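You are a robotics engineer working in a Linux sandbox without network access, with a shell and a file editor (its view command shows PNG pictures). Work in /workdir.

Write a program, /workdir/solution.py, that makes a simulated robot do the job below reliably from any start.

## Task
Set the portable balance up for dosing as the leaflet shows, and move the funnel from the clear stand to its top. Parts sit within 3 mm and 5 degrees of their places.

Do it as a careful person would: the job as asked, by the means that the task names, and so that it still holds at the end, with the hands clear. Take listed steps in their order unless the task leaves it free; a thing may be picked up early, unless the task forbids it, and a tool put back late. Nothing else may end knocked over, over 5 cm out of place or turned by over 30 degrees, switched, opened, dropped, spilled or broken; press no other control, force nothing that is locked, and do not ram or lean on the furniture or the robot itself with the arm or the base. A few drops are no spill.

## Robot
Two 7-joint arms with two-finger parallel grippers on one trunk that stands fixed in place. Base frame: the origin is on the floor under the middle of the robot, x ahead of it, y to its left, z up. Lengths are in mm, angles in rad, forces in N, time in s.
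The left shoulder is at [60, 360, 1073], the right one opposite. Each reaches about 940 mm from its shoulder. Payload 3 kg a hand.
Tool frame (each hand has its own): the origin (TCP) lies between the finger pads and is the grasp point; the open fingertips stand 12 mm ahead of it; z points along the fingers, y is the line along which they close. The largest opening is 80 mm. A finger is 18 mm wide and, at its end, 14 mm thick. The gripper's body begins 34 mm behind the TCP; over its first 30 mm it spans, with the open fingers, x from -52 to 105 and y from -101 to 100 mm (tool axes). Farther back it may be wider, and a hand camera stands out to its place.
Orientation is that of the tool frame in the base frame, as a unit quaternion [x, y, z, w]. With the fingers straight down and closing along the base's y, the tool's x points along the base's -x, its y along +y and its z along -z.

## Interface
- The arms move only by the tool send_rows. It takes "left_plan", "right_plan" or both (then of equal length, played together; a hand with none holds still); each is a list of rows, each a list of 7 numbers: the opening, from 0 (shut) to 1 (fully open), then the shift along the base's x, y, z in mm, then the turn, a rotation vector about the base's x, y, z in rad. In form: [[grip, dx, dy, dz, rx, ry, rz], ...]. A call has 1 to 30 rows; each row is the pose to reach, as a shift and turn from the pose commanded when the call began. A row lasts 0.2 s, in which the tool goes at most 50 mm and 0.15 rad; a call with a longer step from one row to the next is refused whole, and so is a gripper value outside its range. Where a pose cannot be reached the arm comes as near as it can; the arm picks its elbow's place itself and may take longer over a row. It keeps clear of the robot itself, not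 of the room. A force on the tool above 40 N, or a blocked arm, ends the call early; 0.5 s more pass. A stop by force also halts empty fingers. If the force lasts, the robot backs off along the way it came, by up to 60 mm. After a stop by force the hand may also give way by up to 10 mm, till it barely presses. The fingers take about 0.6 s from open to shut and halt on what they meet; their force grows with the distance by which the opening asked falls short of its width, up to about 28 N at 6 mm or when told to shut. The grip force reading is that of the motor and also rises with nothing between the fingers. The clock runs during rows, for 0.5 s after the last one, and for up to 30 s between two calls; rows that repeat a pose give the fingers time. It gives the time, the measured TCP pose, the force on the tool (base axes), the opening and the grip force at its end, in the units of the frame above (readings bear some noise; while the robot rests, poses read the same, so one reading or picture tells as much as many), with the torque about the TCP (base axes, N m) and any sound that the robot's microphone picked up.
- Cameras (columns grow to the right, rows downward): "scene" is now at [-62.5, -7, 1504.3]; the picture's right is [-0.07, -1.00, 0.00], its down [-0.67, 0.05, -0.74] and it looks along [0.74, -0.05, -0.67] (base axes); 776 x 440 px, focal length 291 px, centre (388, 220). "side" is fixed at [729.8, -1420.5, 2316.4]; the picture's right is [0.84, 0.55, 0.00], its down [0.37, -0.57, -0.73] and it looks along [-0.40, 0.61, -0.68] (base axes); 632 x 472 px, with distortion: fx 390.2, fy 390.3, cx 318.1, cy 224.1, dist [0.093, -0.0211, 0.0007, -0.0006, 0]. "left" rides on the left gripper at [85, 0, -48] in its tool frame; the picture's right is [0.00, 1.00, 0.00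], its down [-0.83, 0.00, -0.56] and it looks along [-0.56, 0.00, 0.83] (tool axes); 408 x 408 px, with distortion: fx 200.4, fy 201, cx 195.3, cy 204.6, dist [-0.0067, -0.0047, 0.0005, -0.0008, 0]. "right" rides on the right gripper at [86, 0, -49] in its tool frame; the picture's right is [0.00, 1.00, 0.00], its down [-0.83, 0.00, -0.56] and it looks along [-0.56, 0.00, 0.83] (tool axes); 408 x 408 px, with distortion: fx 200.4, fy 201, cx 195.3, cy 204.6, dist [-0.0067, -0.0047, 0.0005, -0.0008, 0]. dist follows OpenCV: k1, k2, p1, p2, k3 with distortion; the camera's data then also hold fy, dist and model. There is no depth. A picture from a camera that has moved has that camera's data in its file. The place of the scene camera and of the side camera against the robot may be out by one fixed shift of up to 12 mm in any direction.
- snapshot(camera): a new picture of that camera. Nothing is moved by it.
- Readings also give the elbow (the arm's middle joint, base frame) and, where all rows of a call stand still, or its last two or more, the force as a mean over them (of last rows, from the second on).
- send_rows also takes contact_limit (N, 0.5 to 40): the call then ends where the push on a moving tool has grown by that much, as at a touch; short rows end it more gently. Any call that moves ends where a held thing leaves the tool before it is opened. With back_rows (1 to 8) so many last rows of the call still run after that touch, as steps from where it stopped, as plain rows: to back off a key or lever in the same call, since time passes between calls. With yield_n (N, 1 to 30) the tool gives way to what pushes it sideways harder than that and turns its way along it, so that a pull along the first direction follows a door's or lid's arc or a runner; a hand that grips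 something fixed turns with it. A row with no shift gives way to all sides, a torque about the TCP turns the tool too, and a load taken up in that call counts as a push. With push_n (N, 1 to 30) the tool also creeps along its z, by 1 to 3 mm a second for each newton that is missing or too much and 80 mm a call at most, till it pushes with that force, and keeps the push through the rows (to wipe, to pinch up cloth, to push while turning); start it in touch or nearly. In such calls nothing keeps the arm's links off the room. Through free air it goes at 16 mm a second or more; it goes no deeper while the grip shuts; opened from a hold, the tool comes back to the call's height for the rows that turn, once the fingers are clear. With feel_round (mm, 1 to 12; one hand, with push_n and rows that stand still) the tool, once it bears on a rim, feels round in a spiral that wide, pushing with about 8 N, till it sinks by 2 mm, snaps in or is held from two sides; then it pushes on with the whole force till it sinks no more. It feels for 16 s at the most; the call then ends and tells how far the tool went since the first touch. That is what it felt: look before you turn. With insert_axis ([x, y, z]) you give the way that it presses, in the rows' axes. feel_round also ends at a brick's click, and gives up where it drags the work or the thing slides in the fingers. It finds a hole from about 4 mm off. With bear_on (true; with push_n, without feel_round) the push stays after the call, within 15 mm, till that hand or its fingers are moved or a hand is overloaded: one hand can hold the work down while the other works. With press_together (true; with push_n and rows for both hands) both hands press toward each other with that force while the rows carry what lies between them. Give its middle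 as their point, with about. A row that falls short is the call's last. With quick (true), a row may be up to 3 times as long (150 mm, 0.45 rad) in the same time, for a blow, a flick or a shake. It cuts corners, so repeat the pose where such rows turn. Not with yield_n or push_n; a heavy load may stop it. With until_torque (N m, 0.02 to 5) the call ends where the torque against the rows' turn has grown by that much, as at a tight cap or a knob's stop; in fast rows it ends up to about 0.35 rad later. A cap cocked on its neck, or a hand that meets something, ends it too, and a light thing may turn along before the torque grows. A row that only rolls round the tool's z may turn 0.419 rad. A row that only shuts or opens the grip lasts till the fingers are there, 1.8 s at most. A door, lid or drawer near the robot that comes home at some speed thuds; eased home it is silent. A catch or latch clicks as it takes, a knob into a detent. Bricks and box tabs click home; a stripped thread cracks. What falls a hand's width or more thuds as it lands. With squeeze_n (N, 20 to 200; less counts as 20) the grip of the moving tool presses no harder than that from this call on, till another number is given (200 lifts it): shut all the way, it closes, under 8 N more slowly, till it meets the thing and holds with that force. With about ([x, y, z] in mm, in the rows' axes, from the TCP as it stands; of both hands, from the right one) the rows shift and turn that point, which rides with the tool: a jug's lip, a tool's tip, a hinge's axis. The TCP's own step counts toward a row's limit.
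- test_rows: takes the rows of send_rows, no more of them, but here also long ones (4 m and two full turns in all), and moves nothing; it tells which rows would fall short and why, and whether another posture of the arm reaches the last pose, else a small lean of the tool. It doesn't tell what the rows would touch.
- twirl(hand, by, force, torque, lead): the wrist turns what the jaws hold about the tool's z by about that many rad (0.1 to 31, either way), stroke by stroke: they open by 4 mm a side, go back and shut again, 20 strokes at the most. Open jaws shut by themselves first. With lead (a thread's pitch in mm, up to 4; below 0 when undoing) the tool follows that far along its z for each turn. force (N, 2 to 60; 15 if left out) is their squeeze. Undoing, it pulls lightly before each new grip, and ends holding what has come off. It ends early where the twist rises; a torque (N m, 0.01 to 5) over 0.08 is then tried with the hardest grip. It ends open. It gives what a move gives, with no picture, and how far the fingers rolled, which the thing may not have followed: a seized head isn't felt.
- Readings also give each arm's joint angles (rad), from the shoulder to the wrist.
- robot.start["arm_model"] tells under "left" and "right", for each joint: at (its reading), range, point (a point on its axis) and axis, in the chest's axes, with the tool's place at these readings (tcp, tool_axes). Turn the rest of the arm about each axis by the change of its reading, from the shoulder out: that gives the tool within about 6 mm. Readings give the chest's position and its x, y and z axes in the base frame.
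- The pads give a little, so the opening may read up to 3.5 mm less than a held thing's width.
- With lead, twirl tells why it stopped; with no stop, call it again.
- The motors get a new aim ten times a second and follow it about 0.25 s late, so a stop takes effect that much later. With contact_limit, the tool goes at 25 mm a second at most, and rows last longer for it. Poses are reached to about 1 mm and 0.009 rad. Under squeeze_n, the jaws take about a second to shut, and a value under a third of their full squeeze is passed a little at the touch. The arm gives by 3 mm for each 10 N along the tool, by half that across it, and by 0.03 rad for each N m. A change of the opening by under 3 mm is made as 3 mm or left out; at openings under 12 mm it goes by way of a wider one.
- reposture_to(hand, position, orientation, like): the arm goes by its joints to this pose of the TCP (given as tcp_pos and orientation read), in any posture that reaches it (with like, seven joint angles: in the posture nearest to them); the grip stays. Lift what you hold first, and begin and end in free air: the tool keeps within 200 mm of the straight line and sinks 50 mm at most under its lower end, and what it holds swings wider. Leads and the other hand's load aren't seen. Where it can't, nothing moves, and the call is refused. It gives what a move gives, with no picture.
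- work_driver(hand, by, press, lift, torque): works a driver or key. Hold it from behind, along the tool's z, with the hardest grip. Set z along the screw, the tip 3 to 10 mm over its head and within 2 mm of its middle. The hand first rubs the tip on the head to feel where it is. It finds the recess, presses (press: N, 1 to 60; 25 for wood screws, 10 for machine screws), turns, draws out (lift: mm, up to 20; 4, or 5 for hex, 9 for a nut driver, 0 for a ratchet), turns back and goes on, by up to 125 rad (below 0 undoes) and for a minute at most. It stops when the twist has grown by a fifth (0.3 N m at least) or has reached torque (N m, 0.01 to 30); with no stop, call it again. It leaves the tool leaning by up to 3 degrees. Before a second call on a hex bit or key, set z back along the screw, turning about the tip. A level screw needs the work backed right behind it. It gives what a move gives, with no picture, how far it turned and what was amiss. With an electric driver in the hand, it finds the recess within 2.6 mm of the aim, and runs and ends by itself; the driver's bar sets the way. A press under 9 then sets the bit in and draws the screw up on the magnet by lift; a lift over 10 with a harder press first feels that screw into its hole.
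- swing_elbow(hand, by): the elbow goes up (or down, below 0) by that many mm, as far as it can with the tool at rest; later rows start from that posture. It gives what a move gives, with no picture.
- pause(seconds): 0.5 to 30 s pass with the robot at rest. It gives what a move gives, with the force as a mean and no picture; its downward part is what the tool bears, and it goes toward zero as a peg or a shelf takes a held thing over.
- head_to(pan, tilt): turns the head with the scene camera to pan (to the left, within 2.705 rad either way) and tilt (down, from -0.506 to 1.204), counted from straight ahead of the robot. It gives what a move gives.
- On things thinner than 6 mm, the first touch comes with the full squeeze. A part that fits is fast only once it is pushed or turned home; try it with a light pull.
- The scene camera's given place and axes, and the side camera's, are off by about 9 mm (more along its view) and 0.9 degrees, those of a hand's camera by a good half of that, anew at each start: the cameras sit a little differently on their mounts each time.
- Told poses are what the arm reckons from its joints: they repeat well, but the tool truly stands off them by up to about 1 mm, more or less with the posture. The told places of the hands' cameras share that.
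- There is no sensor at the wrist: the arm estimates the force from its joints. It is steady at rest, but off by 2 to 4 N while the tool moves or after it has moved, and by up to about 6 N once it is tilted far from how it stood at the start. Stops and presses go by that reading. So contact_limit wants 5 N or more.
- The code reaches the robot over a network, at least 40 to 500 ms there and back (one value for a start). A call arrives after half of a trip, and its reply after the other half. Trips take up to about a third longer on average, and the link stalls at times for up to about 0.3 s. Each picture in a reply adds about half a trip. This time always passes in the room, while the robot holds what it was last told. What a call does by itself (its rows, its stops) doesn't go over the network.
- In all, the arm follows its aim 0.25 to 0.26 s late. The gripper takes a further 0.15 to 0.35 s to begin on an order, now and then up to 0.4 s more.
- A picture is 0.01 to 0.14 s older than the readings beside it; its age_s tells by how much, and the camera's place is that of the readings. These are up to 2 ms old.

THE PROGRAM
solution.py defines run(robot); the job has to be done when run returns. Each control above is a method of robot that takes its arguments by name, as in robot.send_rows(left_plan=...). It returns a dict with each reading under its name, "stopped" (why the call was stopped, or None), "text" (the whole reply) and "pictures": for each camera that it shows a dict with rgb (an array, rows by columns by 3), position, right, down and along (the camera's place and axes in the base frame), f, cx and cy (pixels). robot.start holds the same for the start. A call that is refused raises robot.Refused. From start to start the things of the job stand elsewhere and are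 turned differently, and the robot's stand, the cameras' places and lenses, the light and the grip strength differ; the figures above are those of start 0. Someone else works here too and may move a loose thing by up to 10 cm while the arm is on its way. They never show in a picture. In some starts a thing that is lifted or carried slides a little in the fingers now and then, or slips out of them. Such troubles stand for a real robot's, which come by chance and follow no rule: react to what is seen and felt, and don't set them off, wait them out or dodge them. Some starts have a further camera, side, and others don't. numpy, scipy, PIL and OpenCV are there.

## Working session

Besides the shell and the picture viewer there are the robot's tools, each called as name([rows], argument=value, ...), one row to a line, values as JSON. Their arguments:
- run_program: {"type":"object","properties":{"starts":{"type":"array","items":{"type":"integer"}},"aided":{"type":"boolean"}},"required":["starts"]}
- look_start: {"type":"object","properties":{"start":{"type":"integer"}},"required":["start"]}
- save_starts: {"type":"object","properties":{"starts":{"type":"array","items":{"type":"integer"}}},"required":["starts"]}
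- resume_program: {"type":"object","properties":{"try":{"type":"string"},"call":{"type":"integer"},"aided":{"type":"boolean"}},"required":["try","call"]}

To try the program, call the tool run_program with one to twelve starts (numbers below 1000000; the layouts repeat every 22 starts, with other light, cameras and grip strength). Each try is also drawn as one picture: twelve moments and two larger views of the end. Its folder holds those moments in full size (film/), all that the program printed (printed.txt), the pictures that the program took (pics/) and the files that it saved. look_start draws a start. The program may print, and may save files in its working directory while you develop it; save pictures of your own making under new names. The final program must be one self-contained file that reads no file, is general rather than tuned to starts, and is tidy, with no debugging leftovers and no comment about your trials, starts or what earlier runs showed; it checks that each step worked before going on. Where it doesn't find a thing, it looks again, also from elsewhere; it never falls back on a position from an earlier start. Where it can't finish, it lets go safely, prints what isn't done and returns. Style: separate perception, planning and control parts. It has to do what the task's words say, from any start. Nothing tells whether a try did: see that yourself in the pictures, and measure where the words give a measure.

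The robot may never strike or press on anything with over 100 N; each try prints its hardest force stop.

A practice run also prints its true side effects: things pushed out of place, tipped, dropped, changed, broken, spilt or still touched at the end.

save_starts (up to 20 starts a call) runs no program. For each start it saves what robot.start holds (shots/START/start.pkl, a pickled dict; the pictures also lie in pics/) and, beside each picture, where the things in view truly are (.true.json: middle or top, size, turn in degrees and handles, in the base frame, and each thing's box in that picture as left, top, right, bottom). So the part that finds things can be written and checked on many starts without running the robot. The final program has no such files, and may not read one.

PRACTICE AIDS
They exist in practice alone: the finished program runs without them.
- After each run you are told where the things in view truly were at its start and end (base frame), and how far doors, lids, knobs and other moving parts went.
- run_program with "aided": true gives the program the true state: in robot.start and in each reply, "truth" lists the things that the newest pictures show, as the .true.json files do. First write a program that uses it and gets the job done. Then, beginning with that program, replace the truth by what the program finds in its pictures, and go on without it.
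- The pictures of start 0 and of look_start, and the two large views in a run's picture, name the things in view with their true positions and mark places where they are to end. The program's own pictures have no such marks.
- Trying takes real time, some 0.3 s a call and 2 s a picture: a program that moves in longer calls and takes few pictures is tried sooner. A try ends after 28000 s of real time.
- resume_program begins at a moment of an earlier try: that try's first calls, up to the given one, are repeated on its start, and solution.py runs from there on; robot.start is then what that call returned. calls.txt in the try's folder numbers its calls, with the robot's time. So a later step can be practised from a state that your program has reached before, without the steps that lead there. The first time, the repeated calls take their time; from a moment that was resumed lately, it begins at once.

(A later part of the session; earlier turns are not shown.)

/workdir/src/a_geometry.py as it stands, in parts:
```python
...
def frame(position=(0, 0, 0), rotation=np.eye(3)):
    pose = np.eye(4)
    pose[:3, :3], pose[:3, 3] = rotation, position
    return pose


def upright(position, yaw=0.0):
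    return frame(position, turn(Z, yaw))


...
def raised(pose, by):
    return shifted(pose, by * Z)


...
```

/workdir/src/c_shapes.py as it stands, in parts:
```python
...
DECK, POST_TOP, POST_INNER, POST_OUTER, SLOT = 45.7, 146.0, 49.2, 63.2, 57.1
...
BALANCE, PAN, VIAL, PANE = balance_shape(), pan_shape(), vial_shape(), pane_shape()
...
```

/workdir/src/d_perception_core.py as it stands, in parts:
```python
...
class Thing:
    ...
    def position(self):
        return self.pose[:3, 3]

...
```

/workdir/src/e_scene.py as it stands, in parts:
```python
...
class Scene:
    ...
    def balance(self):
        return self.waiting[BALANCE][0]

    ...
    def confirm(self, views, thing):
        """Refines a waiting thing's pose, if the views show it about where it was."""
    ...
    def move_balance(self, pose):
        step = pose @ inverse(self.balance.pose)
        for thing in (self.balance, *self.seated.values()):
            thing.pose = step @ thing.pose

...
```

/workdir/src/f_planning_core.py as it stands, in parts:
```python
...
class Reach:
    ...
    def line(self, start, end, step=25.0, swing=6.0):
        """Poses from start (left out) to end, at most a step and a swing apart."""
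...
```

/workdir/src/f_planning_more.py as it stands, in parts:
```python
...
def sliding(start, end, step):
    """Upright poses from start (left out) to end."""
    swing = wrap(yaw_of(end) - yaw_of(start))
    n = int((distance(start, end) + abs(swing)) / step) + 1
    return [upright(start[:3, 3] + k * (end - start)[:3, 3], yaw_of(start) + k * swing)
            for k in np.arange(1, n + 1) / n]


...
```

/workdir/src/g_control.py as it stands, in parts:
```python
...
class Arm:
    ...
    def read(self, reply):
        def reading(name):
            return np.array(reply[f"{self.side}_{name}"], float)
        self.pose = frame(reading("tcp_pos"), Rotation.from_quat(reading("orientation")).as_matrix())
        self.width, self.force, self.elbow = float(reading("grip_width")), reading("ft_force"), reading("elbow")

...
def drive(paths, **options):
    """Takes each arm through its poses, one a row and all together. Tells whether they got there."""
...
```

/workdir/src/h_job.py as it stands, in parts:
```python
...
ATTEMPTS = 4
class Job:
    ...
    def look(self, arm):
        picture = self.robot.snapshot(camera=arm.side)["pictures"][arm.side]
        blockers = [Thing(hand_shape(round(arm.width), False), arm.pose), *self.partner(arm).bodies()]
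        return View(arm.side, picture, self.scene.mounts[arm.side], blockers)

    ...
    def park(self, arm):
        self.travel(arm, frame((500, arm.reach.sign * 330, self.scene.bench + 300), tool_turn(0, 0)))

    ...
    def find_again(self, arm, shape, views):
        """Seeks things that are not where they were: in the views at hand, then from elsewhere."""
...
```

```bash
cd /workdir && cat src/f_planning_core.py src/f_planning_more.py src/g_control.py
```

```text
# ======================================================================================
# Planning
# ======================================================================================

SIDE_SIGN = {"left": 1, "right": -1}
FINGERS_DOWN = np.diag([-1.0, 1.0, -1.0])
CAMERA_IN_TOOL = frame((85.5, 0, -48.5), np.array([[0, 1, 0], [-0.8265, 0, -0.563], [-0.563, 0, 0.8265]]).T)
CAMERA_PITCH = 34.3
UPPER_ARM, LOWER_ARM, WRIST_OFFSET, TOOL_LENGTH = 326.6, 392.8, 88.0, 207.0
ROLL_RANGE = (-192, 100)


def tool_turn(heading, tilt, lean=0.0):
    """The tool's orientation. Untilted, the fingers point down and the camera looks toward the
    heading. The tilt swings the fingers toward the heading, about the line along which they close."""
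    return Rotation.from_euler("ZYX", (heading, -tilt, lean), degrees=True).as_matrix() @ FINGERS_DOWN


def looking_at(target, away, heading, pitch):
    """The tool pose that has its camera that far from the target, pitched that far from straight down."""
    rotation = tool_turn(heading, pitch - CAMERA_PITCH)
    camera = frame(rotation=rotation) @ CAMERA_IN_TOOL
    return frame(target - away * camera[:3, 2] - camera[:3, 3], rotation)


def forearm_thing(wrist, elbow):
    axis = unit(elbow - wrist)
    across = unit(np.cross(Z, axis))
    return Thing(FOREARM, frame(wrist, np.c_[across, np.cross(axis, across), axis]))


class Reach:
    """Where one arm can go with its elbow up."""

    def __init__(self, side, shoulder):
        self.sign, self.shoulder = SIDE_SIGN[side], np.asarray(shoulder, float)

    def spare(self, pose):
        """How much farther the arm could stretch."""
        to_shoulder = self.shoulder - apply(pose, -TOOL_LENGTH * Z)
        axial = to_shoulder @ pose[:3, 2]
        radial = np.sqrt(max(to_shoulder @ to_shoulder - axial ** 2, 0))
        return UPPER_ARM + LOWER_ARM - np.hypot(axial, radial - WRIST_OFFSET)

    def wrist_and_elbow(self, pose):
        flange, axis = apply(pose, -TOOL_LENGTH * Z), pose[:3, 2]
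        elbow = self.shoulder
        for _ in range(2):
            back = elbow - flange
            wrist = flange + WRIST_OFFSET * unit(back - (back @ axis) * axis)
            line = wrist - self.shoulder
            length = np.linalg.norm(line)
            part = (UPPER_ARM ** 2 - LOWER_ARM ** 2 + length ** 2) / (2 * length)
            up = unit(Z - line * line[2] / length ** 2)
            elbow = self.shoulder + part * line / length + np.sqrt(max(UPPER_ARM ** 2 - part ** 2, 0)) * up
        return wrist, elbow

    def angles(self, pose):
        """Heading, tilt and lean of the tool, with the heading counted the way that the wrist rolls."""
        heading, pitch, lean = Rotation.from_matrix(pose[:3, :3] @ FINGERS_DOWN).as_euler("ZYX", degrees=True)
        line = pose[:3, 3] - self.shoulder
        middle = np.degrees(np.arctan2(line[1], line[0])) + self.sign * np.mean(ROLL_RANGE)
        return np.array([middle + wrap(heading - middle), -pitch, lean])

    def allows(self, pose, spare):
        """Whether the pose is in reach, with the wrist's joints away from their ends."""
        if self.spare(pose) < spare:
            return False
        wrist, elbow = self.wrist_and_elbow(pose)
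        outward = unit(unit(wrist - elbow) + unit(wrist - self.shoulder)) @ pose[:3, :3]
        middle = np.mean(ROLL_RANGE)
        roll = middle + wrap(-self.sign * np.degrees(np.arctan2(outward[1], -outward[0])) - middle)
        return ROLL_RANGE[0] < roll < ROLL_RANGE[1] and outward[2] < np.cos(np.radians(20))

    def line(self, start, end, step=25.0, swing=6.0):
        """Poses from start (left out) to end, at most a step and a swing apart."""
        first, last = self.angles(start), self.angles(end)
        n = int(max(distance(start, end) / step, np.linalg.norm(last - first) / swing)) + 1
        return [frame(start[:3, 3] + k * (end - start)[:3, 3], tool_turn(*(first + k * (last - first))))
                for k in np.arange(1, n + 1) / n]


FULL_OPENING = 80.0
SPARE_REACH = 10.0
SAFE_GAP = 15.0
ARM_GAP = 60.0
CRUISING_HEIGHT = 165.0


@dataclass
class Load:
    """A held thing and its pose in the tool frame."""
    thing: Thing
    in_hand: np.ndarray


def clearance(movers, obstacles, enough):
    """The least gap between the movers and the obstacles, as far as it is under what is enough."""
    least = enough
    for mover, obstacle in itertools.product(movers, obstacles):
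        relative = inverse(obstacle.pose) @ mover.pose
        centres = apply(relative, mover.shape.centres)
        for solid in obstacle.shape.solids:
            for i in np.flatnonzero(solid.gap(centres) - mover.shape.radii < least):
                least = min(least, solid.gap(apply(relative, mover.shape.solids[i].skin)).min())
    return least


def arm_bodies(reach, pose, opening, load=None):
    bodies = [Thing(hand_shape(round(opening)), pose), forearm_thing(*reach.wrist_and_elbow(pose))]
    return bodies + ([Thing(load.thing.shape, pose @ load.in_hand)] if load else [])


def plan_path(reach, start, end, opening, load, obstacles, other_arm, step, swing):
    """A clear way between two poses: straight, or else higher up and nearer to the shoulder."""
    def gaps(pose):
        bodies = arm_bodies(reach, pose, opening, load)
        return np.array([clearance(bodies, obstacles, SAFE_GAP), clearance(bodies, other_arm, ARM_GAP)])

    def via(pose, height, pull):
        back = unit((reach.shoulder - pose[:3, 3]) * (1, 1, 0))
        return shifted(pose, pull * back + (height - pose[2, 3]) * Z)

    needed = np.minimum(gaps(start), gaps(end)) - 2
    ways = [[]]
    for lift, pull in sorted(itertools.product((0, 40, 90, 150), (0, 40, 90, 160)), key=sum):
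        height = max(start[2, 3], end[2, 3]) + lift
        ways.append([via(start, height, 0), via(start, height, pull), via(end, height, pull), via(end, height, 0)])
        ways.append(ways[-1][1:3])
    for vias in ways:
        stops = [start, *vias, end]
        path = [pose for a, b in zip(stops, stops[1:]) if not np.allclose(a, b)
                for pose in reach.line(a, b, step, swing)] or [end]
        if (all(reach.allows(pose, SPARE_REACH / 2) for pose in path[2:])
                and all((gaps(pose) >= needed).all() for pose in path)):
            return path
    return None


@dataclass(frozen=True)
class Grip:
    """How a part is held: its width between the pads, the opening to come and go with, the height
    on the part that the fingertips go down to, and the places along the part that may be used."""
    width: float
    opening: float
    tips: float
    offsets: tuple = (0,)

    def tool_pose(self, spin, tilt, offset):
        rotation = tool_turn(0, tilt)
        pads = self.tips + 8.5 * np.cos(np.radians(tilt)) + 9 * abs(np.sin(np.radians(tilt)))
        return upright((0, 0, 0), spin) @ frame(offset * X + pads * Z - 3.5 * rotation[:, 2], rotation)


GRIPS = {PAN: Grip(33, 52, 15.5), VIAL: Grip(24.5, 44, 20), PANE: Grip(3, 20, 80, (0, 12, -12, 24, -24)),
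         LID: Grip(49, 70, 15.5, (0, 4, -4)), CUP: Grip(48, 66, 23), FUNNEL: Grip(55, 72, 77)}


@dataclass
class Transfer:
    """A way to move one part to its seat: the grasp is the tool's pose on the part, and the source and
    the goal are the part's poses, turned in one of the ways in which it looks the same."""
    cost: float
    part: Thing
    grasp: np.ndarray
    source: np.ndarray
    goal: np.ndarray


def station_cost(reach, pose, top, opening, obstacles):
    """How awkward it is to come straight down to the pose from the top height; inf if it can't be done."""
    high = raised(pose, max(top - pose[2, 3], 0))
    spare = min(reach.spare(pose), reach.spare(high))
    if spare < SPARE_REACH or not (reach.allows(pose, 0) and reach.allows(high, 0)):
        return np.inf
    gap = 12.0
    for height in np.arange(pose[2, 3], high[2, 3], 35.0):
        hand, forearm = arm_bodies(reach, raised(pose, height - pose[2, 3]), opening)
        gap = min(clearance([hand], obstacles, gap), clearance([forearm], obstacles, gap + 8) - 8)
        if gap < 3:
            return np.inf
    return (max(35 - spare, 0) / 15) ** 2 + ((12 - gap) / 5) ** 2 + abs(reach.angles(pose)[0]) / 300


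def plan_transfer(reach, part, place, obstacles, bench, best_yet=np.inf):
    """The least awkward transfer of the part to the place, or None."""
    shape, grip = part.shape, GRIPS[part.shape]
    alike = [upright((0, 0, 0), yaw) for yaw in np.arange(0, 360, shape.period or 15)]
    spins = np.arange(0, 90, 15) if shape is LID else (0,)
    ways = [((tilt / 25) ** 2 + abs(offset) / max(1, *grip.offsets), spin, tilt, offset)
            for spin in spins for tilt in range(-50, 51, 5) for offset in grip.offsets]
    best = None
    for cost, *way in sorted(ways):
        grasp, ends = grip.tool_pose(*way), []
        for pose in (place, part.pose):
            if cost >= best_yet:
                break
            top = max(bench + CRUISING_HEIGHT, pose[2, 3] + 50) + grasp[2, 3]
            own = arm_bodies(reach, pose @ grasp, grip.opening)[:1]
            if clearance(own, [Thing(shape, pose)], 2) < 2:
                break
            costs = [station_cost(reach, pose @ turned @ grasp, top, grip.opening, obstacles) for turned in alike]
            cost += min(costs)
            ends.append(pose @ alike[np.argmin(costs)])
        if len(ends) == 2 and cost < best_yet:
            best_yet, best = cost, Transfer(cost, part, grasp, ends[1], ends[0])
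    return best


def plan_view(reach, target, wish, sights, obstacles, other_arm, shun=None):
    """A tool pose from which the camera sees the sights about the target. The wish gives the distance,
    heading and pitch; headings along the one to shun are avoided."""
    def oddness(away, heading, pitch):
        odd = ((away - wish[0]) / 70) ** 2 + (wrap(heading - wish[1]) / 45) ** 2 + ((pitch - wish[2]) / 12) ** 2
        return odd + (0 if shun is None else max(40 - abs(wrap(heading - shun, 180)), 0) / 10)

    choices = itertools.product(wish[0] + np.arange(0, 161, 40), wish[1] + np.arange(-180, 180, 15),
                                np.clip(wish[2] + np.arange(-20, 21, 10), 0, 70))
    best, least = None, np.inf
    for odd, choice in sorted((oddness(*choice), choice) for choice in choices):
        pose = looking_at(target, *choice)
        if odd >= least:
            break
        if not reach.allows(pose, 2 * SPARE_REACH):
            continue
        bodies = arm_bodies(reach, pose, FULL_OPENING)
        if clearance(bodies, obstacles, 35) < 35 or clearance(bodies, other_arm, ARM_GAP) < ARM_GAP:
            continue
        eye = (pose @ CAMERA_IN_TOOL)[:3, 3]
        hidden = np.any([thing.hides(sights, eye, -1) for thing in obstacles + other_arm if thing.shape.opaque], axis=0)
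        if odd + 6 * hidden.mean() < least:
            best, least = pose, odd + 6 * hidden.mean()
    return best


MOST_BALANCE_SHIFT, MOST_BALANCE_TURN = 43.0, 20.0
AMPLE_REACH = 28.0
BALANCE_MIDDLE = np.array([-30.0, 0, 0])


def pane_reach(reach, balance):
    """The reach that the arm has to spare at the farthest pane, with the balance in that pose."""
    grasps = [GRIPS[PANE].tool_pose(spin, tilt, -24) for spin in (0, 180) for tilt in (20, 30)]
    return min(max(reach.spare(balance @ seat.pose @ grasp) for grasp in grasps)
               for seat in SEATS if seat.part is PANE)


def sliding(start, end, step):
    """Upright poses from start (left out) to end."""
    swing = wrap(yaw_of(end) - yaw_of(start))
    n = int((distance(start, end) + abs(swing)) / step) + 1
    return [upright(start[:3, 3] + k * (end - start)[:3, 3], yaw_of(start) + k * swing)
            for k in np.arange(1, n + 1) / n]


def plan_balance_move(reach, balance, home, obstacles):
    """A pose near the balance's home that it can slide to, and that brings all its slots into reach."""
    options = []
    for shift, bearing, swing in itertools.product(np.linspace(0, MOST_BALANCE_SHIFT, 8), range(0, 360, 10),
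                                                   np.linspace(-1, 1, 17) * MOST_BALANCE_TURN):
        pose = upright(home[:3, 3] + turn(Z, bearing) @ (shift * X), yaw_of(home) + swing)
        middle_shift = np.linalg.norm(apply(pose, BALANCE_MIDDLE) - apply(home, BALANCE_MIDDLE))
        if middle_shift <= MOST_BALANCE_SHIFT and (pose - home)[:2, 3] @ (reach.shoulder - home[:3, 3])[:2] >= 0:
            options.append((min(pane_reach(reach, pose), AMPLE_REACH) - shift / 50 - abs(swing) / 10, pose))
    needed = min(clearance([balance], obstacles, 9) - 1, 8)
    for _, pose in sorted(options, key=lambda option: -option[0]):
        if all(clearance([Thing(BALANCE, step)], obstacles, needed) >= needed
               for step in sliding(balance.pose, pose, 10)[::-1]):
            return pose
    return balance.pose


def post_grasp(sign, tilt):
    """The tool's pose on the balance for holding the front post on the left (1) or the right (-1)."""
    middle = (POST_INNER + POST_OUTER) / 2
    return frame((-middle, sign * middle, POST_TOP - 13), tool_turn(-sign * 90, tilt))


# ======================================================================================
# Control
# ======================================================================================

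MOST_ROWS = 30
GENTLE_CONTACT = 7.0


class Trouble(Exception):
    """A step went wrong."""


class Arm:
    """One arm: what it was last told and what it last reported."""

    def __init__(self, robot, side):
        self.robot, self.side = robot, side
        start = robot.start
        chest = frame(start["chest position"], np.array(start["chest axes"]).T)
        self.reach = Reach(side, apply(chest, start["arm_model"][side]["point"][0]))
        self.read(start)
        self.aim, self.opening = self.pose, self.width
        self.load = None

    def read(self, reply):
        def reading(name):
            return np.array(reply[f"{self.side}_{name}"], float)
        self.pose = frame(reading("tcp_pos"), Rotation.from_quat(reading("orientation")).as_matrix())
        self.width, self.force, self.elbow = float(reading("grip_width")), reading("ft_force"), reading("elbow")

    def row_to(self, pose):
        return [float(v) for v in (self.opening / FULL_OPENING, *(pose - self.aim)[:3, 3],
                                   *rotvec(pose[:3, :3] @ self.aim[:3, :3].T))]

    def bodies(self):
        wrist, _ = self.reach.wrist_and_elbow(self.pose)
        return [Thing(hand_shape(round(self.width)), self.pose), forearm_thing(wrist, self.elbow)]

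    def move_straight(self, pose, step=15.0, **options):
        """Moves along a line, easing in and out."""
        path = self.reach.line(self.aim, pose, step, step / 4)
        ease_in = self.reach.line(self.aim, path[0], step / 2, step / 8)[:-1]
        return drive({self: ease_in + path + path[-1:]}, **options)

    def settle(self, pose):
        """Takes out what is left between the measured pose and the one that is wanted."""
        for _ in range(3):
            miss = twist_between(self.pose, pose)
            if np.linalg.norm(miss[:3]) < 0.35 and np.degrees(np.linalg.norm(miss[3:])) < 0.25:
                break
            if not self.move_straight(nudged(self.aim, miss), 3.0):
                return False
        return True

    def lower(self, by, step, limit=GENTLE_CONTACT):
        """Goes straight down till it meets something. Gives how much of the way is left."""
        goal = self.pose[2, 3] - by
        self.move_straight(raised(self.aim, -by), step, contact_limit=limit)
        return self.pose[2, 3] - goal

    def set_opening(self, opening):
        self.opening = float(np.clip(opening, 0, FULL_OPENING))
        return drive({self: [self.aim] * 3})


def drive(paths, **options):
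    """Takes each arm through its poses, one a row and all together. Tells whether they got there."""
    length = max(map(len, paths.values()))
    paths = {arm: list(path) + [path[-1]] * (length - len(path)) for arm, path in paths.items()}
    robot = next(iter(paths)).robot
    for first in range(0, length, MOST_ROWS):
        parts = {arm: path[first:first + MOST_ROWS] for arm, path in paths.items()}
        plans = {f"{arm.side}_plan": [arm.row_to(pose) for pose in part] for arm, part in parts.items()}
        reply = robot.send_rows(**plans, **options)
        arrived = not reply["stopped"]
        for arm, part in parts.items():
            arm.read(reply)
            miss = twist_between(arm.pose, part[-1])
            on_aim = np.linalg.norm(miss[:3]) < 5 and np.linalg.norm(miss[3:]) < 0.05
            arm.aim = part[-1] if on_aim and not reply["stopped"] else arm.pose
            arrived &= on_aim
        if not arrived:
            return False
    return True
```

```bash
cd /workdir && cat src/h_job.py dev/trace.py dev/lax.py dev/build.sh dev/off.py dev/ev.py dev/t_plan.py dev/x_slide.py
```

```text
# ======================================================================================
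# The job
# ======================================================================================

# Each look of a survey: the point aimed at (x, and y toward the arm's own side), the distance, the
# heading (toward that side) and the pitch.
SURVEYS = (((740, 230, 400, 0, 20), (770, 90, 400, -35, 34), (760, 130, 340, -85, 38),
            (790, 170, 400, -140, 14), (780, 260, 330, -185, 4), (690, 210, 330, -185, 22)),
           ((680, 330, 300, -180, 10), (860, 320, 360, -10, 40), (860, 130, 380, -25, 42), (660, 80, 340, -40, 20)))
HOVER_GAP = 6.0
ATTEMPTS = 4


class Job:
    def __init__(self, robot):
        self.robot = robot
        self.arms = [Arm(robot, side) for side in SIDE_SIGN]
        self.scene = Scene()
        self.balance_home = None

    def partner(self, arm):
        return self.arms[1 - self.arms.index(arm)]

    def arms_by_nearness(self, thing):
        return sorted(self.arms, key=lambda arm: np.linalg.norm(arm.reach.shoulder - thing.position))

    # ---- moving and looking

    def look(self, arm):
        picture = self.robot.snapshot(camera=arm.side)["pictures"][arm.side]
        blockers = [Thing(hand_shape(round(arm.width), False), arm.pose), *self.partner(arm).bodies()]
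        return View(arm.side, picture, self.scene.mounts[arm.side], blockers)

    def travel(self, arm, pose):
        pace = (28, 6) if arm.load else (42, 7.5)
        path = plan_path(arm.reach, arm.aim, pose, max(arm.width, arm.opening), arm.load, self.scene.obstacles(),
                         self.partner(arm).bodies(), *pace)
        if path is None:
            raise Trouble(f"no clear way for the {arm.side} arm")
        if not drive({arm: path + path[-1:]}):
            raise Trouble(f"the {arm.side} arm was stopped on its way")

    def park(self, arm):
        self.travel(arm, frame((500, arm.reach.sign * 330, self.scene.bench + 300), tool_turn(0, 0)))

    def survey(self, arm, looks):
        views, sign = [], arm.reach.sign
        arm.opening = FULL_OPENING
        for x, y, away, heading, pitch in looks:
            self.travel(arm, looking_at(np.array([x, sign * y, self.scene.bench]), away, sign * heading, pitch))
            views.append(self.look(arm))
        self.park(arm)
        return views

    def find_everything(self):
        views = []
        for looks in SURVEYS:
            for arm in self.arms:
                views += self.survey(arm, looks)
            self.scene.calibrate(views)
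            for shape in self.scene.missing():
                self.scene.seek(views, shape, HOW_MANY[shape])
            if not self.scene.missing():
                self.balance_home = self.scene.balance.pose
                return
        raise Trouble("could not find the " + ", ".join(shape.name for shape in self.scene.missing()))

    def find_again(self, arm, shape, views):
        """Seeks things that are not where they were: in the views at hand, then from elsewhere."""
        count = len(self.scene.waiting[shape])
        if self.scene.seek(views, shape, count):
            return
        self.rise(arm)
        self.park(self.partner(arm))
        for looks in SURVEYS:
            for seeker in (arm, self.partner(arm)):
                if self.scene.seek(self.survey(seeker, looks), shape, count):
                    return
        raise Trouble(f"could not find the {shape.name}")

    def rise(self, arm):
        """Goes straight up till the fingertips, or the foot of what they hold, are over everything loose."""
        lowest = (arm.pose @ arm.load.in_hand)[2, 3] if arm.load else arm.pose[2, 3] - 15
        by = max(self.scene.bench + CRUISING_HEIGHT - lowest, 0)
        return by < 1 or arm.move_straight(raised(arm.aim, by), 20)

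    # ---- the balance

    def bring_balance_into_reach(self):
        """Slides the balance a little by its two front posts, if a pane's slots are out of reach."""
        scene, balance = self.scene, self.scene.balance
        reach = self.arms_by_nearness(scene.waiting[PANE][0])[0].reach
        spare = pane_reach(reach, balance.pose)
        if spare > AMPLE_REACH - 8:
            return
        beside = [thing for thing in scene.obstacles(balance, *scene.seated.values()) if thing.shape is not BENCH]
        goal = plan_balance_move(reach, balance, self.balance_home, beside)
        if pane_reach(reach, goal) < max(spare + 5, AMPLE_REACH - 8 if scene.waiting[PAN] else SPARE_REACH):
            return
        grasps = {arm: post_grasp(arm.reach.sign, 15) for arm in self.arms}
        for arm, grasp in grasps.items():
            self.rise(arm)
            self.park(arm)
        for arm, grasp in grasps.items():
            arm.opening = 36
            self.travel(arm, raised(balance.pose @ grasp, 60))
        views = [self.look(arm) for arm in self.arms]
        if not scene.confirm(views, balance):
            raise Trouble("the balance is not where it was")
        drive({arm: arm.reach.line(arm.aim, raised(balance.pose @ grasp, 30), 10) for arm, grasp in grasps.items()})
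        if not drive({arm: arm.reach.line(arm.aim, balance.pose @ grasp, 4) for arm, grasp in grasps.items()},
                     contact_limit=GENTLE_CONTACT):
            raise Trouble("a finger met something at the balance's posts")
        for arm in self.arms:
            arm.opening = 0
        drive({arm: [arm.aim] * 5 for arm in self.arms})
        steps = sliding(balance.pose, goal, 3)
        drive({arm: [step @ grasp for step in steps] for arm, grasp in grasps.items()})
        for arm in self.arms:
            arm.opening = 36
        drive({arm: [arm.aim] * 5 for arm in self.arms})
        drive({arm: arm.reach.line(arm.aim, raised(arm.aim, 60), 12) for arm in self.arms})
        scene.move_balance(goal)
        if not scene.confirm([self.look(arm) for arm in self.arms], balance):
            raise Trouble("the balance did not follow the hands")
        for arm in self.arms:
            self.park(arm)

    # ---- one part

    def choose_transfer(self, seat):
        scene, parts = self.scene, self.scene.waiting[seat.part]
        for arm in self.arms_by_nearness(parts[0]):
            best = None
            for part in parts:
                best = plan_transfer(arm.reach, part, scene.place_of(seat), scene.obstacles(part), scene.bench,
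                                     best.cost - 0.2 if best else np.inf) or best
            if best:
                return arm, best
        raise Trouble(f"the {seat.part.name} or its place is out of reach")

    def post_observer(self, arm, transfer, seat):
        """Sets the other hand's camera where it sees the part enter its seat."""
        observer, scene = self.partner(arm), self.scene
        hover = raised(transfer.goal, seat.depth + HOVER_GAP)
        poses = [pose @ transfer.grasp for pose in (hover, transfer.goal, transfer.source,
                                                    raised(transfer.source, CRUISING_HEIGHT))]
        worker = [body for pose in poses for body in arm_bodies(arm.reach, pose, GRIPS[seat.part].opening)]
        sights = apply(hover, seat.part.corners[::3])
        wish = (280, yaw_of(scene.balance.pose) - observer.reach.sign * 55, 58)
        pose = plan_view(observer.reach, hover[:3, 3], wish, sights, scene.obstacles(), worker + arm.bodies(),
                         arm.reach.angles(poses[0])[0])
        if pose is None:
            raise Trouble("no place to watch from")
        observer.opening = FULL_OPENING
        self.travel(observer, pose)

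    def pick_up(self, arm, transfer):
        """Takes the part, after looking at it on the way down. False if it had to be sought anew."""
        scene, part, grip = self.scene, transfer.part, GRIPS[transfer.part.shape]
        on_part = inverse(part.pose) @ transfer.source @ transfer.grasp
        just_over = part.shape.height - grip.tips + 10
        arm.opening = grip.opening
        self.travel(arm, raised(part.pose @ on_part, scene.bench + CRUISING_HEIGHT - part.position[2] - grip.tips))
        for height in (just_over, 0, None):
            view = self.look(arm)
            if not scene.confirm([view], part):
                self.rise(arm)
                self.find_again(arm, part.shape, [self.look(arm)])
                return False
            if height == just_over:
                arm.move_straight(raised(part.pose @ on_part, just_over))
            elif height == 0:
                arm.settle(raised(part.pose @ on_part, just_over))
                if arm.lower(just_over, 4) > 2:
                    raise Trouble(f"a finger met something at the {part.shape.name}")
        in_hand = inverse(arm.pose) @ part.pose
        arm.set_opening(0)
        if not -4.5 < arm.width - grip.width < 2.5 or arm.width < 1:
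            arm.set_opening(grip.opening)
            raise Trouble(f"the {part.shape.name} was not between the fingers")
        in_hand[1, 3] -= apply(in_hand, grip.tips * Z)[1]
        scene.waiting[part.shape].remove(part)
        arm.load = Load(part, in_hand)
        if not (arm.move_straight(raised(arm.aim, 30), 6) and self.rise(arm)):
            raise Trouble(f"lifting the {part.shape.name} was stopped")
        return True

    def line_up(self, arm, seat):
        """Brings the held part over its seat, as both cameras see it."""
        scene, load = self.scene, arm.load
        for _ in range(5):
            views = [self.look(arm), self.look(self.partner(arm))]
            if not scene.measure_held(views, load, arm.pose, seat):
                raise Trouble(f"the {seat.part.name} is not in the hand as it should be")
            hover = raised(nearest_like(seat.part, scene.place_of(seat), load.thing.pose), seat.depth + HOVER_GAP)
            miss = twist_between(load.thing.pose, hover)
            if np.linalg.norm(miss[:2]) < 0.5 and abs(miss[2]) < 2 and np.degrees(np.linalg.norm(miss[3:])) < 0.7:
                break
            arm.settle(hover @ inverse(load.in_hand))
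        return (arm.pose @ load.in_hand)[2, 3] - scene.place_of(seat)[2, 3]

    def put_in(self, arm, transfer, seat):
        scene, load = self.scene, arm.load
        goal = nearest_like(seat.part, scene.place_of(seat), transfer.goal)
        hover = raised(goal, seat.depth + HOVER_GAP)
        high = raised(hover, max(scene.bench + CRUISING_HEIGHT - hover[2, 3], 12))
        self.travel(arm, high @ inverse(load.in_hand))
        arm.move_straight(hover @ inverse(load.in_hand), 12)
        for _ in range(3):
            height = self.line_up(arm, seat)
            top = arm.aim
            left = arm.lower(min(height - 0.5, HOVER_GAP + 8), 1.5)
            if left < 1.5 and height > HOVER_GAP + 9:
                left = arm.lower(height - HOVER_GAP - 8.5, 3, 10)
            left = (arm.pose @ load.in_hand)[2, 3] - scene.place_of(seat)[2, 3]
            if left < 0.5 * seat.depth:
                break
            arm.move_straight(top, 5)
        else:
            raise Trouble(f"the {seat.part.name} would not go in")
        load.thing.pose = arm.pose @ load.in_hand
        arm.set_opening(GRIPS[seat.part].opening)
        arm.load = None
        arm.move_straight(raised(arm.aim, seat.part.height - GRIPS[seat.part].tips + 35), 8)
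        return load.thing

    def mount(self, seat):
        for _ in range(ATTEMPTS):
            arm, transfer = self.choose_transfer(seat)
            self.post_observer(arm, transfer, seat)
            if not self.pick_up(arm, transfer):
                continue
            part = self.put_in(arm, transfer, seat)
            miss = self.scene.measure_seated([self.look(arm), self.look(self.partner(arm))], part, seat)
            self.scene.seated[seat] = part
            self.rise(arm)
            return
        raise Trouble(f"could not take the {seat.part.name}")

    def do(self):
        self.find_everything()
        for seat in SEATS:
            if self.scene.waiting[PANE] and seat.part is not VIAL:
                self.bring_balance_into_reach()
            self.mount(seat)
        for arm in self.arms:
            self.park(arm)


def run(robot):
    job = Job(robot)
    try:
        job.do()
    except Trouble as trouble:
        print("Stopped:", trouble)


# ---- development tracing (not part of the final program)
import time as _time, pickle as _pickle, traceback as _tb
np.set_printoptions(precision=1,suppress=True,linewidth=220)
_LOG=[]; _N=[0]; _EV=[]
def _log(*a): _LOG.append('%d '%_N[0]+' '.join(str(x) for x in a))
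def _p(p): return '(%.1f %.1f %.1f y%.1f l%.1f)'%(*p[:3,3],yaw_of(p),lean_of(p))
class _Robot:
    def __init__(s,r): s._r=r; s.start=r.start; s.Refused=r.Refused; s.truth=None
    def __getattr__(s,name):
        f=getattr(s._r,name)
        def g(**k):
            _N[0]+=1; rep=f(**k)
            if name=='send_rows':
                for side in('left','right'):
                    if side+'_plan' in k:
                        pl=k[side+'_plan']
                        _log('   rows',side[0],len(pl),np.array(pl[-1][1:4]),'g%.0f'%(pl[-1][0]*80),{a:b for a,b in k.items() if 'plan' not in a} or '','->',np.array(rep[side+'_tcp_pos']),'f',np.array(rep[side+'_ft_force']),'w',rep[side+'_grip_width'],'t',rep['time'],'q7 %.2f'%rep[side+'_joint angles'][6],*(['STOP',rep['stopped']] if rep['stopped'] else []))
                if rep['stopped'] or any(w in rep['text'] for w in ('sound','heard','thud','click','short')): _log('   TEXT',' | '.join(l for l in rep['text'].split('\n') if not l.startswith(('left_','right_','chest','head','time')))[:400])
            if rep.get('truth'): s.truth=rep['truth']
            return rep
        return g
def _wrap(owner,name,show):
    f=owner[name] if isinstance(owner,dict) else getattr(owner,name)
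    def g(*a,**k):
        t=_time.process_time(); r=f(*a,**k)
        try:
            s=show(r,*a,**k)
            if s is not None: _log(name,s,'[%.1fs]'%(_time.process_time()-t))
        except Exception as e: _log(name,'logfail',repr(e))
        return r
    if isinstance(owner,dict): owner[name]=g
    else: setattr(owner,name,g)
_JOB=[None]
def _truth(shape,pose):
    tr=_JOB[0].robot.truth
    if not tr: return ''
    tr=tr if isinstance(tr,list) else tr.get('things',[])
    c=apply(pose,(-30,0,73) if shape is BALANCE else shape.height/2*Z)
    key={'pan':'vial pan','vial':'dosing vial','cup':'funnel cup','funnel':'powder funnel','pane':'glass pane'}.get(shape.name,shape.name)
    m=[t for t in tr if key in t['name']]
    if not m: return ''
    t=min(m,key=lambda t:np.linalg.norm(c-t['centre']))
    return ' TRUE %s err %s yaw %s tilt %s'%(t['centre'],c-t['centre'],t['yaw'],t.get('tilt'))
def _ev(kind,views,things,**k): _EV.append(dict(kind=kind,n=_N[0],views=[(v.n,v.camera,v.pose,v.told,[(b.shape.name,getattr(b.shape,'key',None),b.pose) for b in v.blockers]) for v in views],things=[(t.shape.name,t.pose) for t in things],**k))
_hs=hand_shape
def hand_shape(o,w=True):
    s=_hs(o,w); s.key=(o,w); return s
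def _look(r,s,arm): r.n=_N[0]
_wrap(Job,'look',_look)
def _seen(r,s,views,t,others=None):
    _ev('seen',views,[t]+[o for o in (others or s.things) if o is not t],mounts=dict(s.mounts),bench=s.bench)
    return '%s %s %s %s%s'%(t.shape.name,r,_p(t.pose),' '.join('%.2f'%support([v],t,others or s.things) for v in views) if len(views)<4 else '%.2f'%support(views,t,others or s.things),_truth(t.shape,t.pose))
_wrap(Scene,'is_seen',_seen)
_wrap(Scene,'calibrate',lambda r,s,v:'%.1f %s'%(s.bench,[twist_between(np.eye(4),m)*[1,1,1,57,57,57] for m in s.mounts.values()]))
_wrap(Scene,'seek',lambda r,s,v,shape,n:'%s %s %s'%(shape.name,r,[_p(t.pose)+'%.2f'%support(v,t,s.things) for t in s.waiting[shape]]))
def _held(r,s,v,load,tool,seat):
    m=twist_between(nearest_like(seat.part,s.place_of(seat),load.thing.pose),load.thing.pose)*[1,1,1,57.3,57.3,57.3]
    return '%s %s off seat %s'%(seat.part.name,r,m)
_wrap(Scene,'measure_held',_held)
_wrap(Scene,'measure_seated',lambda r,s,v,part,seat:'%s %s %s'%(seat.name,None if r is None else np.array(r),twist_between(nearest_like(seat.part,s.place_of(seat),part.pose),part.pose)*[1,1,1,57.3,57.3,57.3]))
_wrap(Job,'choose_transfer',lambda r,s,seat:'%s %s cost %.1f grasp %s pick %s spare %.0f place %s spare %.0f'%(seat.name,r[0].side,r[1].cost,r[1].grasp[:3,3],r[0].reach.angles(r[1].source@r[1].grasp),r[0].reach.spare(r[1].source@r[1].grasp),r[0].reach.angles(r[1].goal@r[1].grasp),r[0].reach.spare(r[1].goal@r[1].grasp)))
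_wrap(globals(),'plan_view',lambda r,reach,*a:None if r is None else '%s %s'%(r[:3,3],reach.angles(r)))
_wrap(globals(),'plan_balance_move',lambda r,reach,*a:'%s %.0f'%(_p(r),pane_reach(reach,r)))
_init=Job.__init__
def _jinit(s,robot): _init(s,robot); _JOB[0]=s
Job.__init__=_jinit
_tinit=Trouble.__init__
def _tr(s,*a): Exception.__init__(s,*a); _log('TROUBLE',*a)
Trouble.__init__=_tr
_run=run
def run(robot):
    try: _run(_Robot(robot))
    except Exception: _log(_tb.format_exc()); raise
    finally:
        open('log.txt','w').write('\n'.join(_LOG)+'\n'); _pickle.dump(_EV,open('events.pkl','wb'))
ENOUGH_SUPPORT.update({BALANCE: 0.3, LID: 0.3, PANE: 0.2, PAN: 0.3, CUP: 0.3, FUNNEL: 0.1, VIAL: 0.1})
#!/bin/sh
# usage: build.sh [extra dev files...]  -> solution.py
cd /workdir && cat src/*.py "$@" > solution.py && python3 -m py_compile solution.py
"""Offline helpers: loads the sources and a try's pictures."""
import sys,glob,json,time,pickle; sys.path[:0]=['/workdir/dev','/workdir']
import vis
from truth import truth
exec(''.join(open(f).read() for f in sorted(glob.glob('/workdir/src/*.py'))))
np.set_printoptions(precision=2,suppress=True,linewidth=180)
def mkview(f,mount=np.eye(4),opening=80):
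    p=vis.load(f); cam='left' if 'left' in f else 'right'
    v=View(cam,p,mount); v.file=f; v.raw=p['rgb']
    v.blockers=[Thing(hand_shape(opening,False),v.told@inverse(CAMERA_IN_TOOL))]
    return v
NAMES={'black vial pan':PAN,'dosing vial':VIAL,'glass pane':PANE,'shield lid':LID,'black funnel cup':CUP,'powder funnel':FUNNEL,'portable balance':BALANCE}
def true_poses(start):
    out={}
    for t in truth(start%22):
        if t['name'] in NAMES:
            s=NAMES[t['name']]; p=upright((*t['centre'][:2],t['foot_top_z'][0]),t['yaw'])
            if s is BALANCE: p=upright(p[:3,3],t['yaw']+90)@frame((30,0,0))
            out.setdefault(s,[]).append(p)
    out.setdefault(BALANCE,[upright((810,-50,725))])
    return out
def overlay(v,things,scale=2,show=None):
    im=cv2.resize(v.raw,None,fx=scale,fy=scale,interpolation=cv2.INTER_CUBIC)
    for t in (things if show is None else show):
        e=v.edges_of(t,things)
        if not len(e): continue
        tol=pixel_tolerance(v,t,0.7); off,w,g=match_edges(v,e,tol); off=off/tol; px,_=v.project(e['point'])
        for p,o in zip(px,off):
            c=(0,255,0) if abs(o)<0.7 else (255,255,0) if abs(o)<1.5 else (255,0,0)
            cv2.circle(im,tuple(np.round(((p+0.5)*scale-0.5)*8).astype(int)),12,c,-1,cv2.LINE_AA,3)
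    return im[::-1,::-1]
def grid(ims,cols,out):
    ims=list(ims)
    while len(ims)%cols: ims.append(np.zeros_like(ims[0]))
    cv2.imwrite(out,np.vstack([np.hstack(ims[i:i+cols]) for i in range(0,len(ims),cols)])[...,::-1])
SHAPES={s.name:s for s in (BALANCE,PAN,VIAL,PANE,LID,CUP,FUNNEL,FOREARM)}
def events(d): return pickle.load(open(d+'/events.pkl','rb'))
@functools.cache
def picfiles(d):
    ns=[int(l.split()[0]) for l in open(d+'/calls.txt') if 'snapshot' in l]
    fs=sorted((f for f in glob.glob(d+'/pics/*.png') if '/000_' not in f),key=lambda f:int(f.split('/')[-1].split('_')[0]))
    return dict(zip(ns,fs))
def revive(d,e):
    views=[]
    for n,cam,pose,told,bl in e['views']:
        v=mkview(picfiles(d)[n],e['mounts'][cam]); v.pose=pose; v.n=n
        v.blockers=[Thing(hand_shape(*k) if nm=='hand' else SHAPES[nm],p) for nm,k,p in bl]; views.append(v)
    return views,[Thing(SHAPES[nm],p) for nm,p in e['things']]
def zoom(v,things,size=330,half=None,show=None):
    t=things[0]; im=overlay(v,things,3,show if show is not None else things[:1])[::-1,::-1]; c=apply(t.pose,t.shape.height/2*Z)
    px,d=v.project(c[None]); half=half or 0.8*np.ptp(t.shape.corners,axis=0).max()
    s=size/(2*half*v.focal[0]/d[0]*3); s=max(s,size/1224); c0=px[0]*3+1
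    out=cv2.warpAffine(np.ascontiguousarray(im),np.array([[-s,0,size/2+s*c0[0]],[0,-s,size/2+s*c0[1]]]),(size,size),flags=cv2.INTER_AREA)
    cv2.putText(out,'%s %s %.2f'%(v.n,t.shape.name,support([v],t,things)),(3,14),0,0.5,(255,0,255),1)
    return out
"""usage: ev.py rundir n[:shape] ...  -> v/a.png"""
exec(open('/workdir/dev/off.py').read())
ims=[]
for a in sys.argv[1:]:
    if '/' in a: d=a; EV=events(d); continue
    n,*nm=a.split(':')
    es=[e for e in EV if e['n']==int(n) and (not nm or e['things'][0][0]==nm[0])]
    views,things=revive(d,es[0]); ims+=[zoom(v,things) for v in views[:4]]
grid(ims,min(4,len(ims)),'/workdir/v/a.png')
exec(open('/workdir/dev/off.py').read())
class A:
    def __init__(s,side): s.side=side; s.reach=Reach(side,(60,360*SIDE_SIGN[side],1073))
for s in map(int,sys.argv[1:]):
    T=true_poses(s); j=Job.__new__(Job); j.arms=[A('left'),A('right')]; sc=j.scene=Scene()
    for sh,ps in T.items(): sc.waiting[sh]=[Thing(sh,p) for p in ps]
    sc.place_stores(); home=sc.balance.pose; out=[]; t0=time.time()
    for seat in SEATS:
        reach=j.arms[0].reach; spare=pane_reach(reach,sc.balance.pose)
        if sc.waiting[PANE] and seat.part is not VIAL and spare<=AMPLE_REACH-8:
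            g=plan_balance_move(reach,sc.balance,home,[t for t in sc.obstacles(sc.balance,*sc.seated.values()) if t.shape is not BENCH])
            if pane_reach(reach,g)>=max(spare+5,AMPLE_REACH-8 if sc.waiting[PAN] else SPARE_REACH):
                sc.move_balance(g); out.append('B%s%.0f/%.0f'%((g-home)[:2,3].round(),yaw_of(g),pane_reach(reach,g)))
        try: arm,tr=j.choose_transfer(seat)
        except Trouble as e: out.append('FAIL '+seat.name); tr=Transfer(0,sc.waiting[seat.part][0],None,None,sc.place_of(seat))
        else: out.append('%s%s%.1f(%.0f>%.0f,%.0f,%.0f)'%(seat.part.name[:2],arm.side[0].upper(),tr.cost,arm.reach.angles(tr.source@tr.grasp)[0],*arm.reach.angles(tr.goal@tr.grasp)[:2],tr.grasp[0,3]))
        sc.waiting[seat.part].remove(tr.part); tr.part.pose=tr.goal; sc.seated[seat]=tr.part
    print(s,*out,'%.0fs'%(time.time()-t0))
def run(robot):
    np.set_printoptions(precision=1,suppress=True,linewidth=200)
    arms=[Arm(robot,s) for s in SIDE_SIGN]
    grasps={a:post_grasp(a.reach.sign,15) for a in arms}
    home=upright((809.5,-50.5,725.7),0); goal=upright((776.5,-23.4,725.7),17.3)
    last=[None]; orig=robot.send_rows
    class R:
        def send_rows(s,**k): last[0]=orig(**k); return last[0]
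    for a in arms: a.robot=R()
    cur=home
    for name,ops,step in (('12',(12,12),3),('12',(12,12),3),('12',(12,12),3),('12 fast',(12,12),5),('12 slow',(12,12),1.5),('11',(11,11),3),('11',(11,11),3),('13',(13,13),3),('13',(13,13),3)):
        for a in arms: a.opening=24
        drive({a:[a.aim]*3 for a in arms})
        for a,o in zip(arms,ops): a.opening=o
        drive({a:[a.aim]*4 for a in arms})
        for end in (goal,home):
            for _ in range(5):
                steps=sliding(cur,end,step)
                ok=drive({a:[s@g for s in steps] for a,g in grasps.items()},contact_limit=25)
                print(name,ok,last[0]['stopped'] and last[0]['stopped'][11:75],*[((a.pose-end@grasps[a])[:3,3].round().astype(int).tolist(),round(np.linalg.norm(a.force)),a.width,last[0][a.side+'_finger_force']) for a in arms])
                if ok: cur=end; break
                p=arms[0].pose@inverse(grasps[arms[0]]); cur=upright((*p[:2,3],725.7),yaw_of(p))
```

View /workdir/start0/pics/000_scene.png

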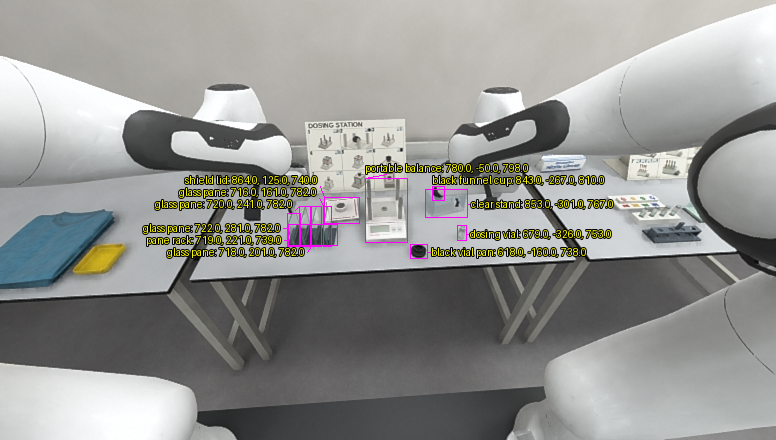

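```bash
cd /workdir && python3 - <<'EOF'
import re
p='src/h_job.py'; s=open(p).read()
a=s.index("        for arm in self.arms:\n            arm.opening = 0\n")
b=s.index("        for arm in self.arms:\n            self.park(arm)\n\n    # ---- one part")
s=s[:a]+'''        for arm in self.arms:
            arm.opening = POST_SQUEEZE
        drive({arm: [arm.aim] * 5 for arm in self.arms})
        for _ in range(ATTEMPTS):
            steps = sliding(balance.pose, goal, 4)
            arrived = drive({arm: [step @ grasp for step in steps] for arm, grasp in grasps.items()}, contact_limit=25)
            scene.move_balance(balance_between(*[arm.pose for arm in self.arms], balance.position[2]))
            if arrived:
                break
        for arm in self.arms:
            arm.opening = 36
        drive({arm: [arm.aim] * 5 for arm in self.arms})
        drive({arm: arm.reach.line(arm.aim, raised(arm.aim, 60), 12) for arm in self.arms})
        views = [self.look(arm) for arm in self.arms]
        if not scene.confirm(views, balance):
            self.find_again(self.arms[0], BALANCE, views)
'''+s[b:]
s=s.replace("ATTEMPTS = 4\n","POST_SQUEEZE = 12.0\nATTEMPTS = 4\n")
open(p,'w').write(s)
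p='src/f_planning_more.py'; s=open(p).read()
s=s.rstrip('\n')+'''


def balance_between(left_tool, right_tool, bench):
    """The balance's pose when the hands hold its front posts."""
    left, right = left_tool[:3, 3], right_tool[:3, 3]
    x, y, _ = (left + right) / 2
    yaw = np.degrees(np.arctan2(right[0] - left[0], left[1] - right[1]))
    return upright((x, y, bench), yaw) @ frame((POST_INNER + POST_OUTER) / 2 * X)


'''
open(p,'w').write(s)
EOF
dev/build.sh dev/lax.py dev/trace.py && echo ok
```

```text
ok
```

run_program(starts=[1], aided=true)

```text
start 1: the program ran to its end; ended at 266 s after 176 calls; force stops 0; side effects: none; picture: runs/014_start1/film.png
truly, at the start (base frame, mm): black vial pan middle [615.0, -124.0, 738.0], turned -93.0 degrees; dosing vial middle [635.0, -288.0, 753.0], turned -89.0 degrees; glass pane middle [684.0, 237.0, 782.0], turned 15.0 degrees; glass pane middle [695.0, 199.0, 782.0], turned 15.0 degrees; glass pane middle [705.0, 160.0, 782.0], turned 15.0 degrees; glass pane middle [716.0, 122.0, 782.0], turned 15.0 degrees; shield lid middle [879.0, 203.0, 740.0], turned -91.0 degrees; black funnel cup middle [870.0, -246.0, 810.0], turned -120.0 degrees; powder funnel middle [835.0, -306.0, 795.0], turned -120.0 degrees; pane rack middle [700.0, 180.0, 739.0], turned -75.0 degrees; clear stand middle [852.0, -277.0, 767.0], turned -120.0 degrees; portable balance middle [780.0, -50.0, 798.0], turned -90.0 degrees
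truly, at the end (base frame, mm): black vial pan middle [778.0, -25.0, 787.0], turned -75.0 degrees; dosing vial middle [778.0, -25.0, 816.0], turned -72.0 degrees; glass pane middle [684.0, 237.0, 782.0], turned 15.0 degrees; glass pane middle [695.0, 199.0, 782.0], turned 15.0 degrees; glass pane middle [705.0, 160.0, 782.0], turned 15.0 degrees; glass pane middle [716.0, 122.0, 782.0], turned 15.0 degrees; shield lid middle [879.0, 203.0, 740.0], turned -91.0 degrees; black funnel cup middle [870.0, -246.0, 810.0], turned -120.0 degrees; powder funnel middle [835.0, -306.0, 795.0], turned -120.0 degrees; pane rack middle [700.0, 180.0, 739.0], turned -75.0 degrees; portable balance middle [749.0, -33.0, 798.0], turned -74.0 degrees; clear stand middle [852.0, -277.0, 767.0], turned -120.0 degrees; leaflet middle [1113.0, -57.0, 858.0], turned -100.0 degrees
Stopped: could not take the pane
```

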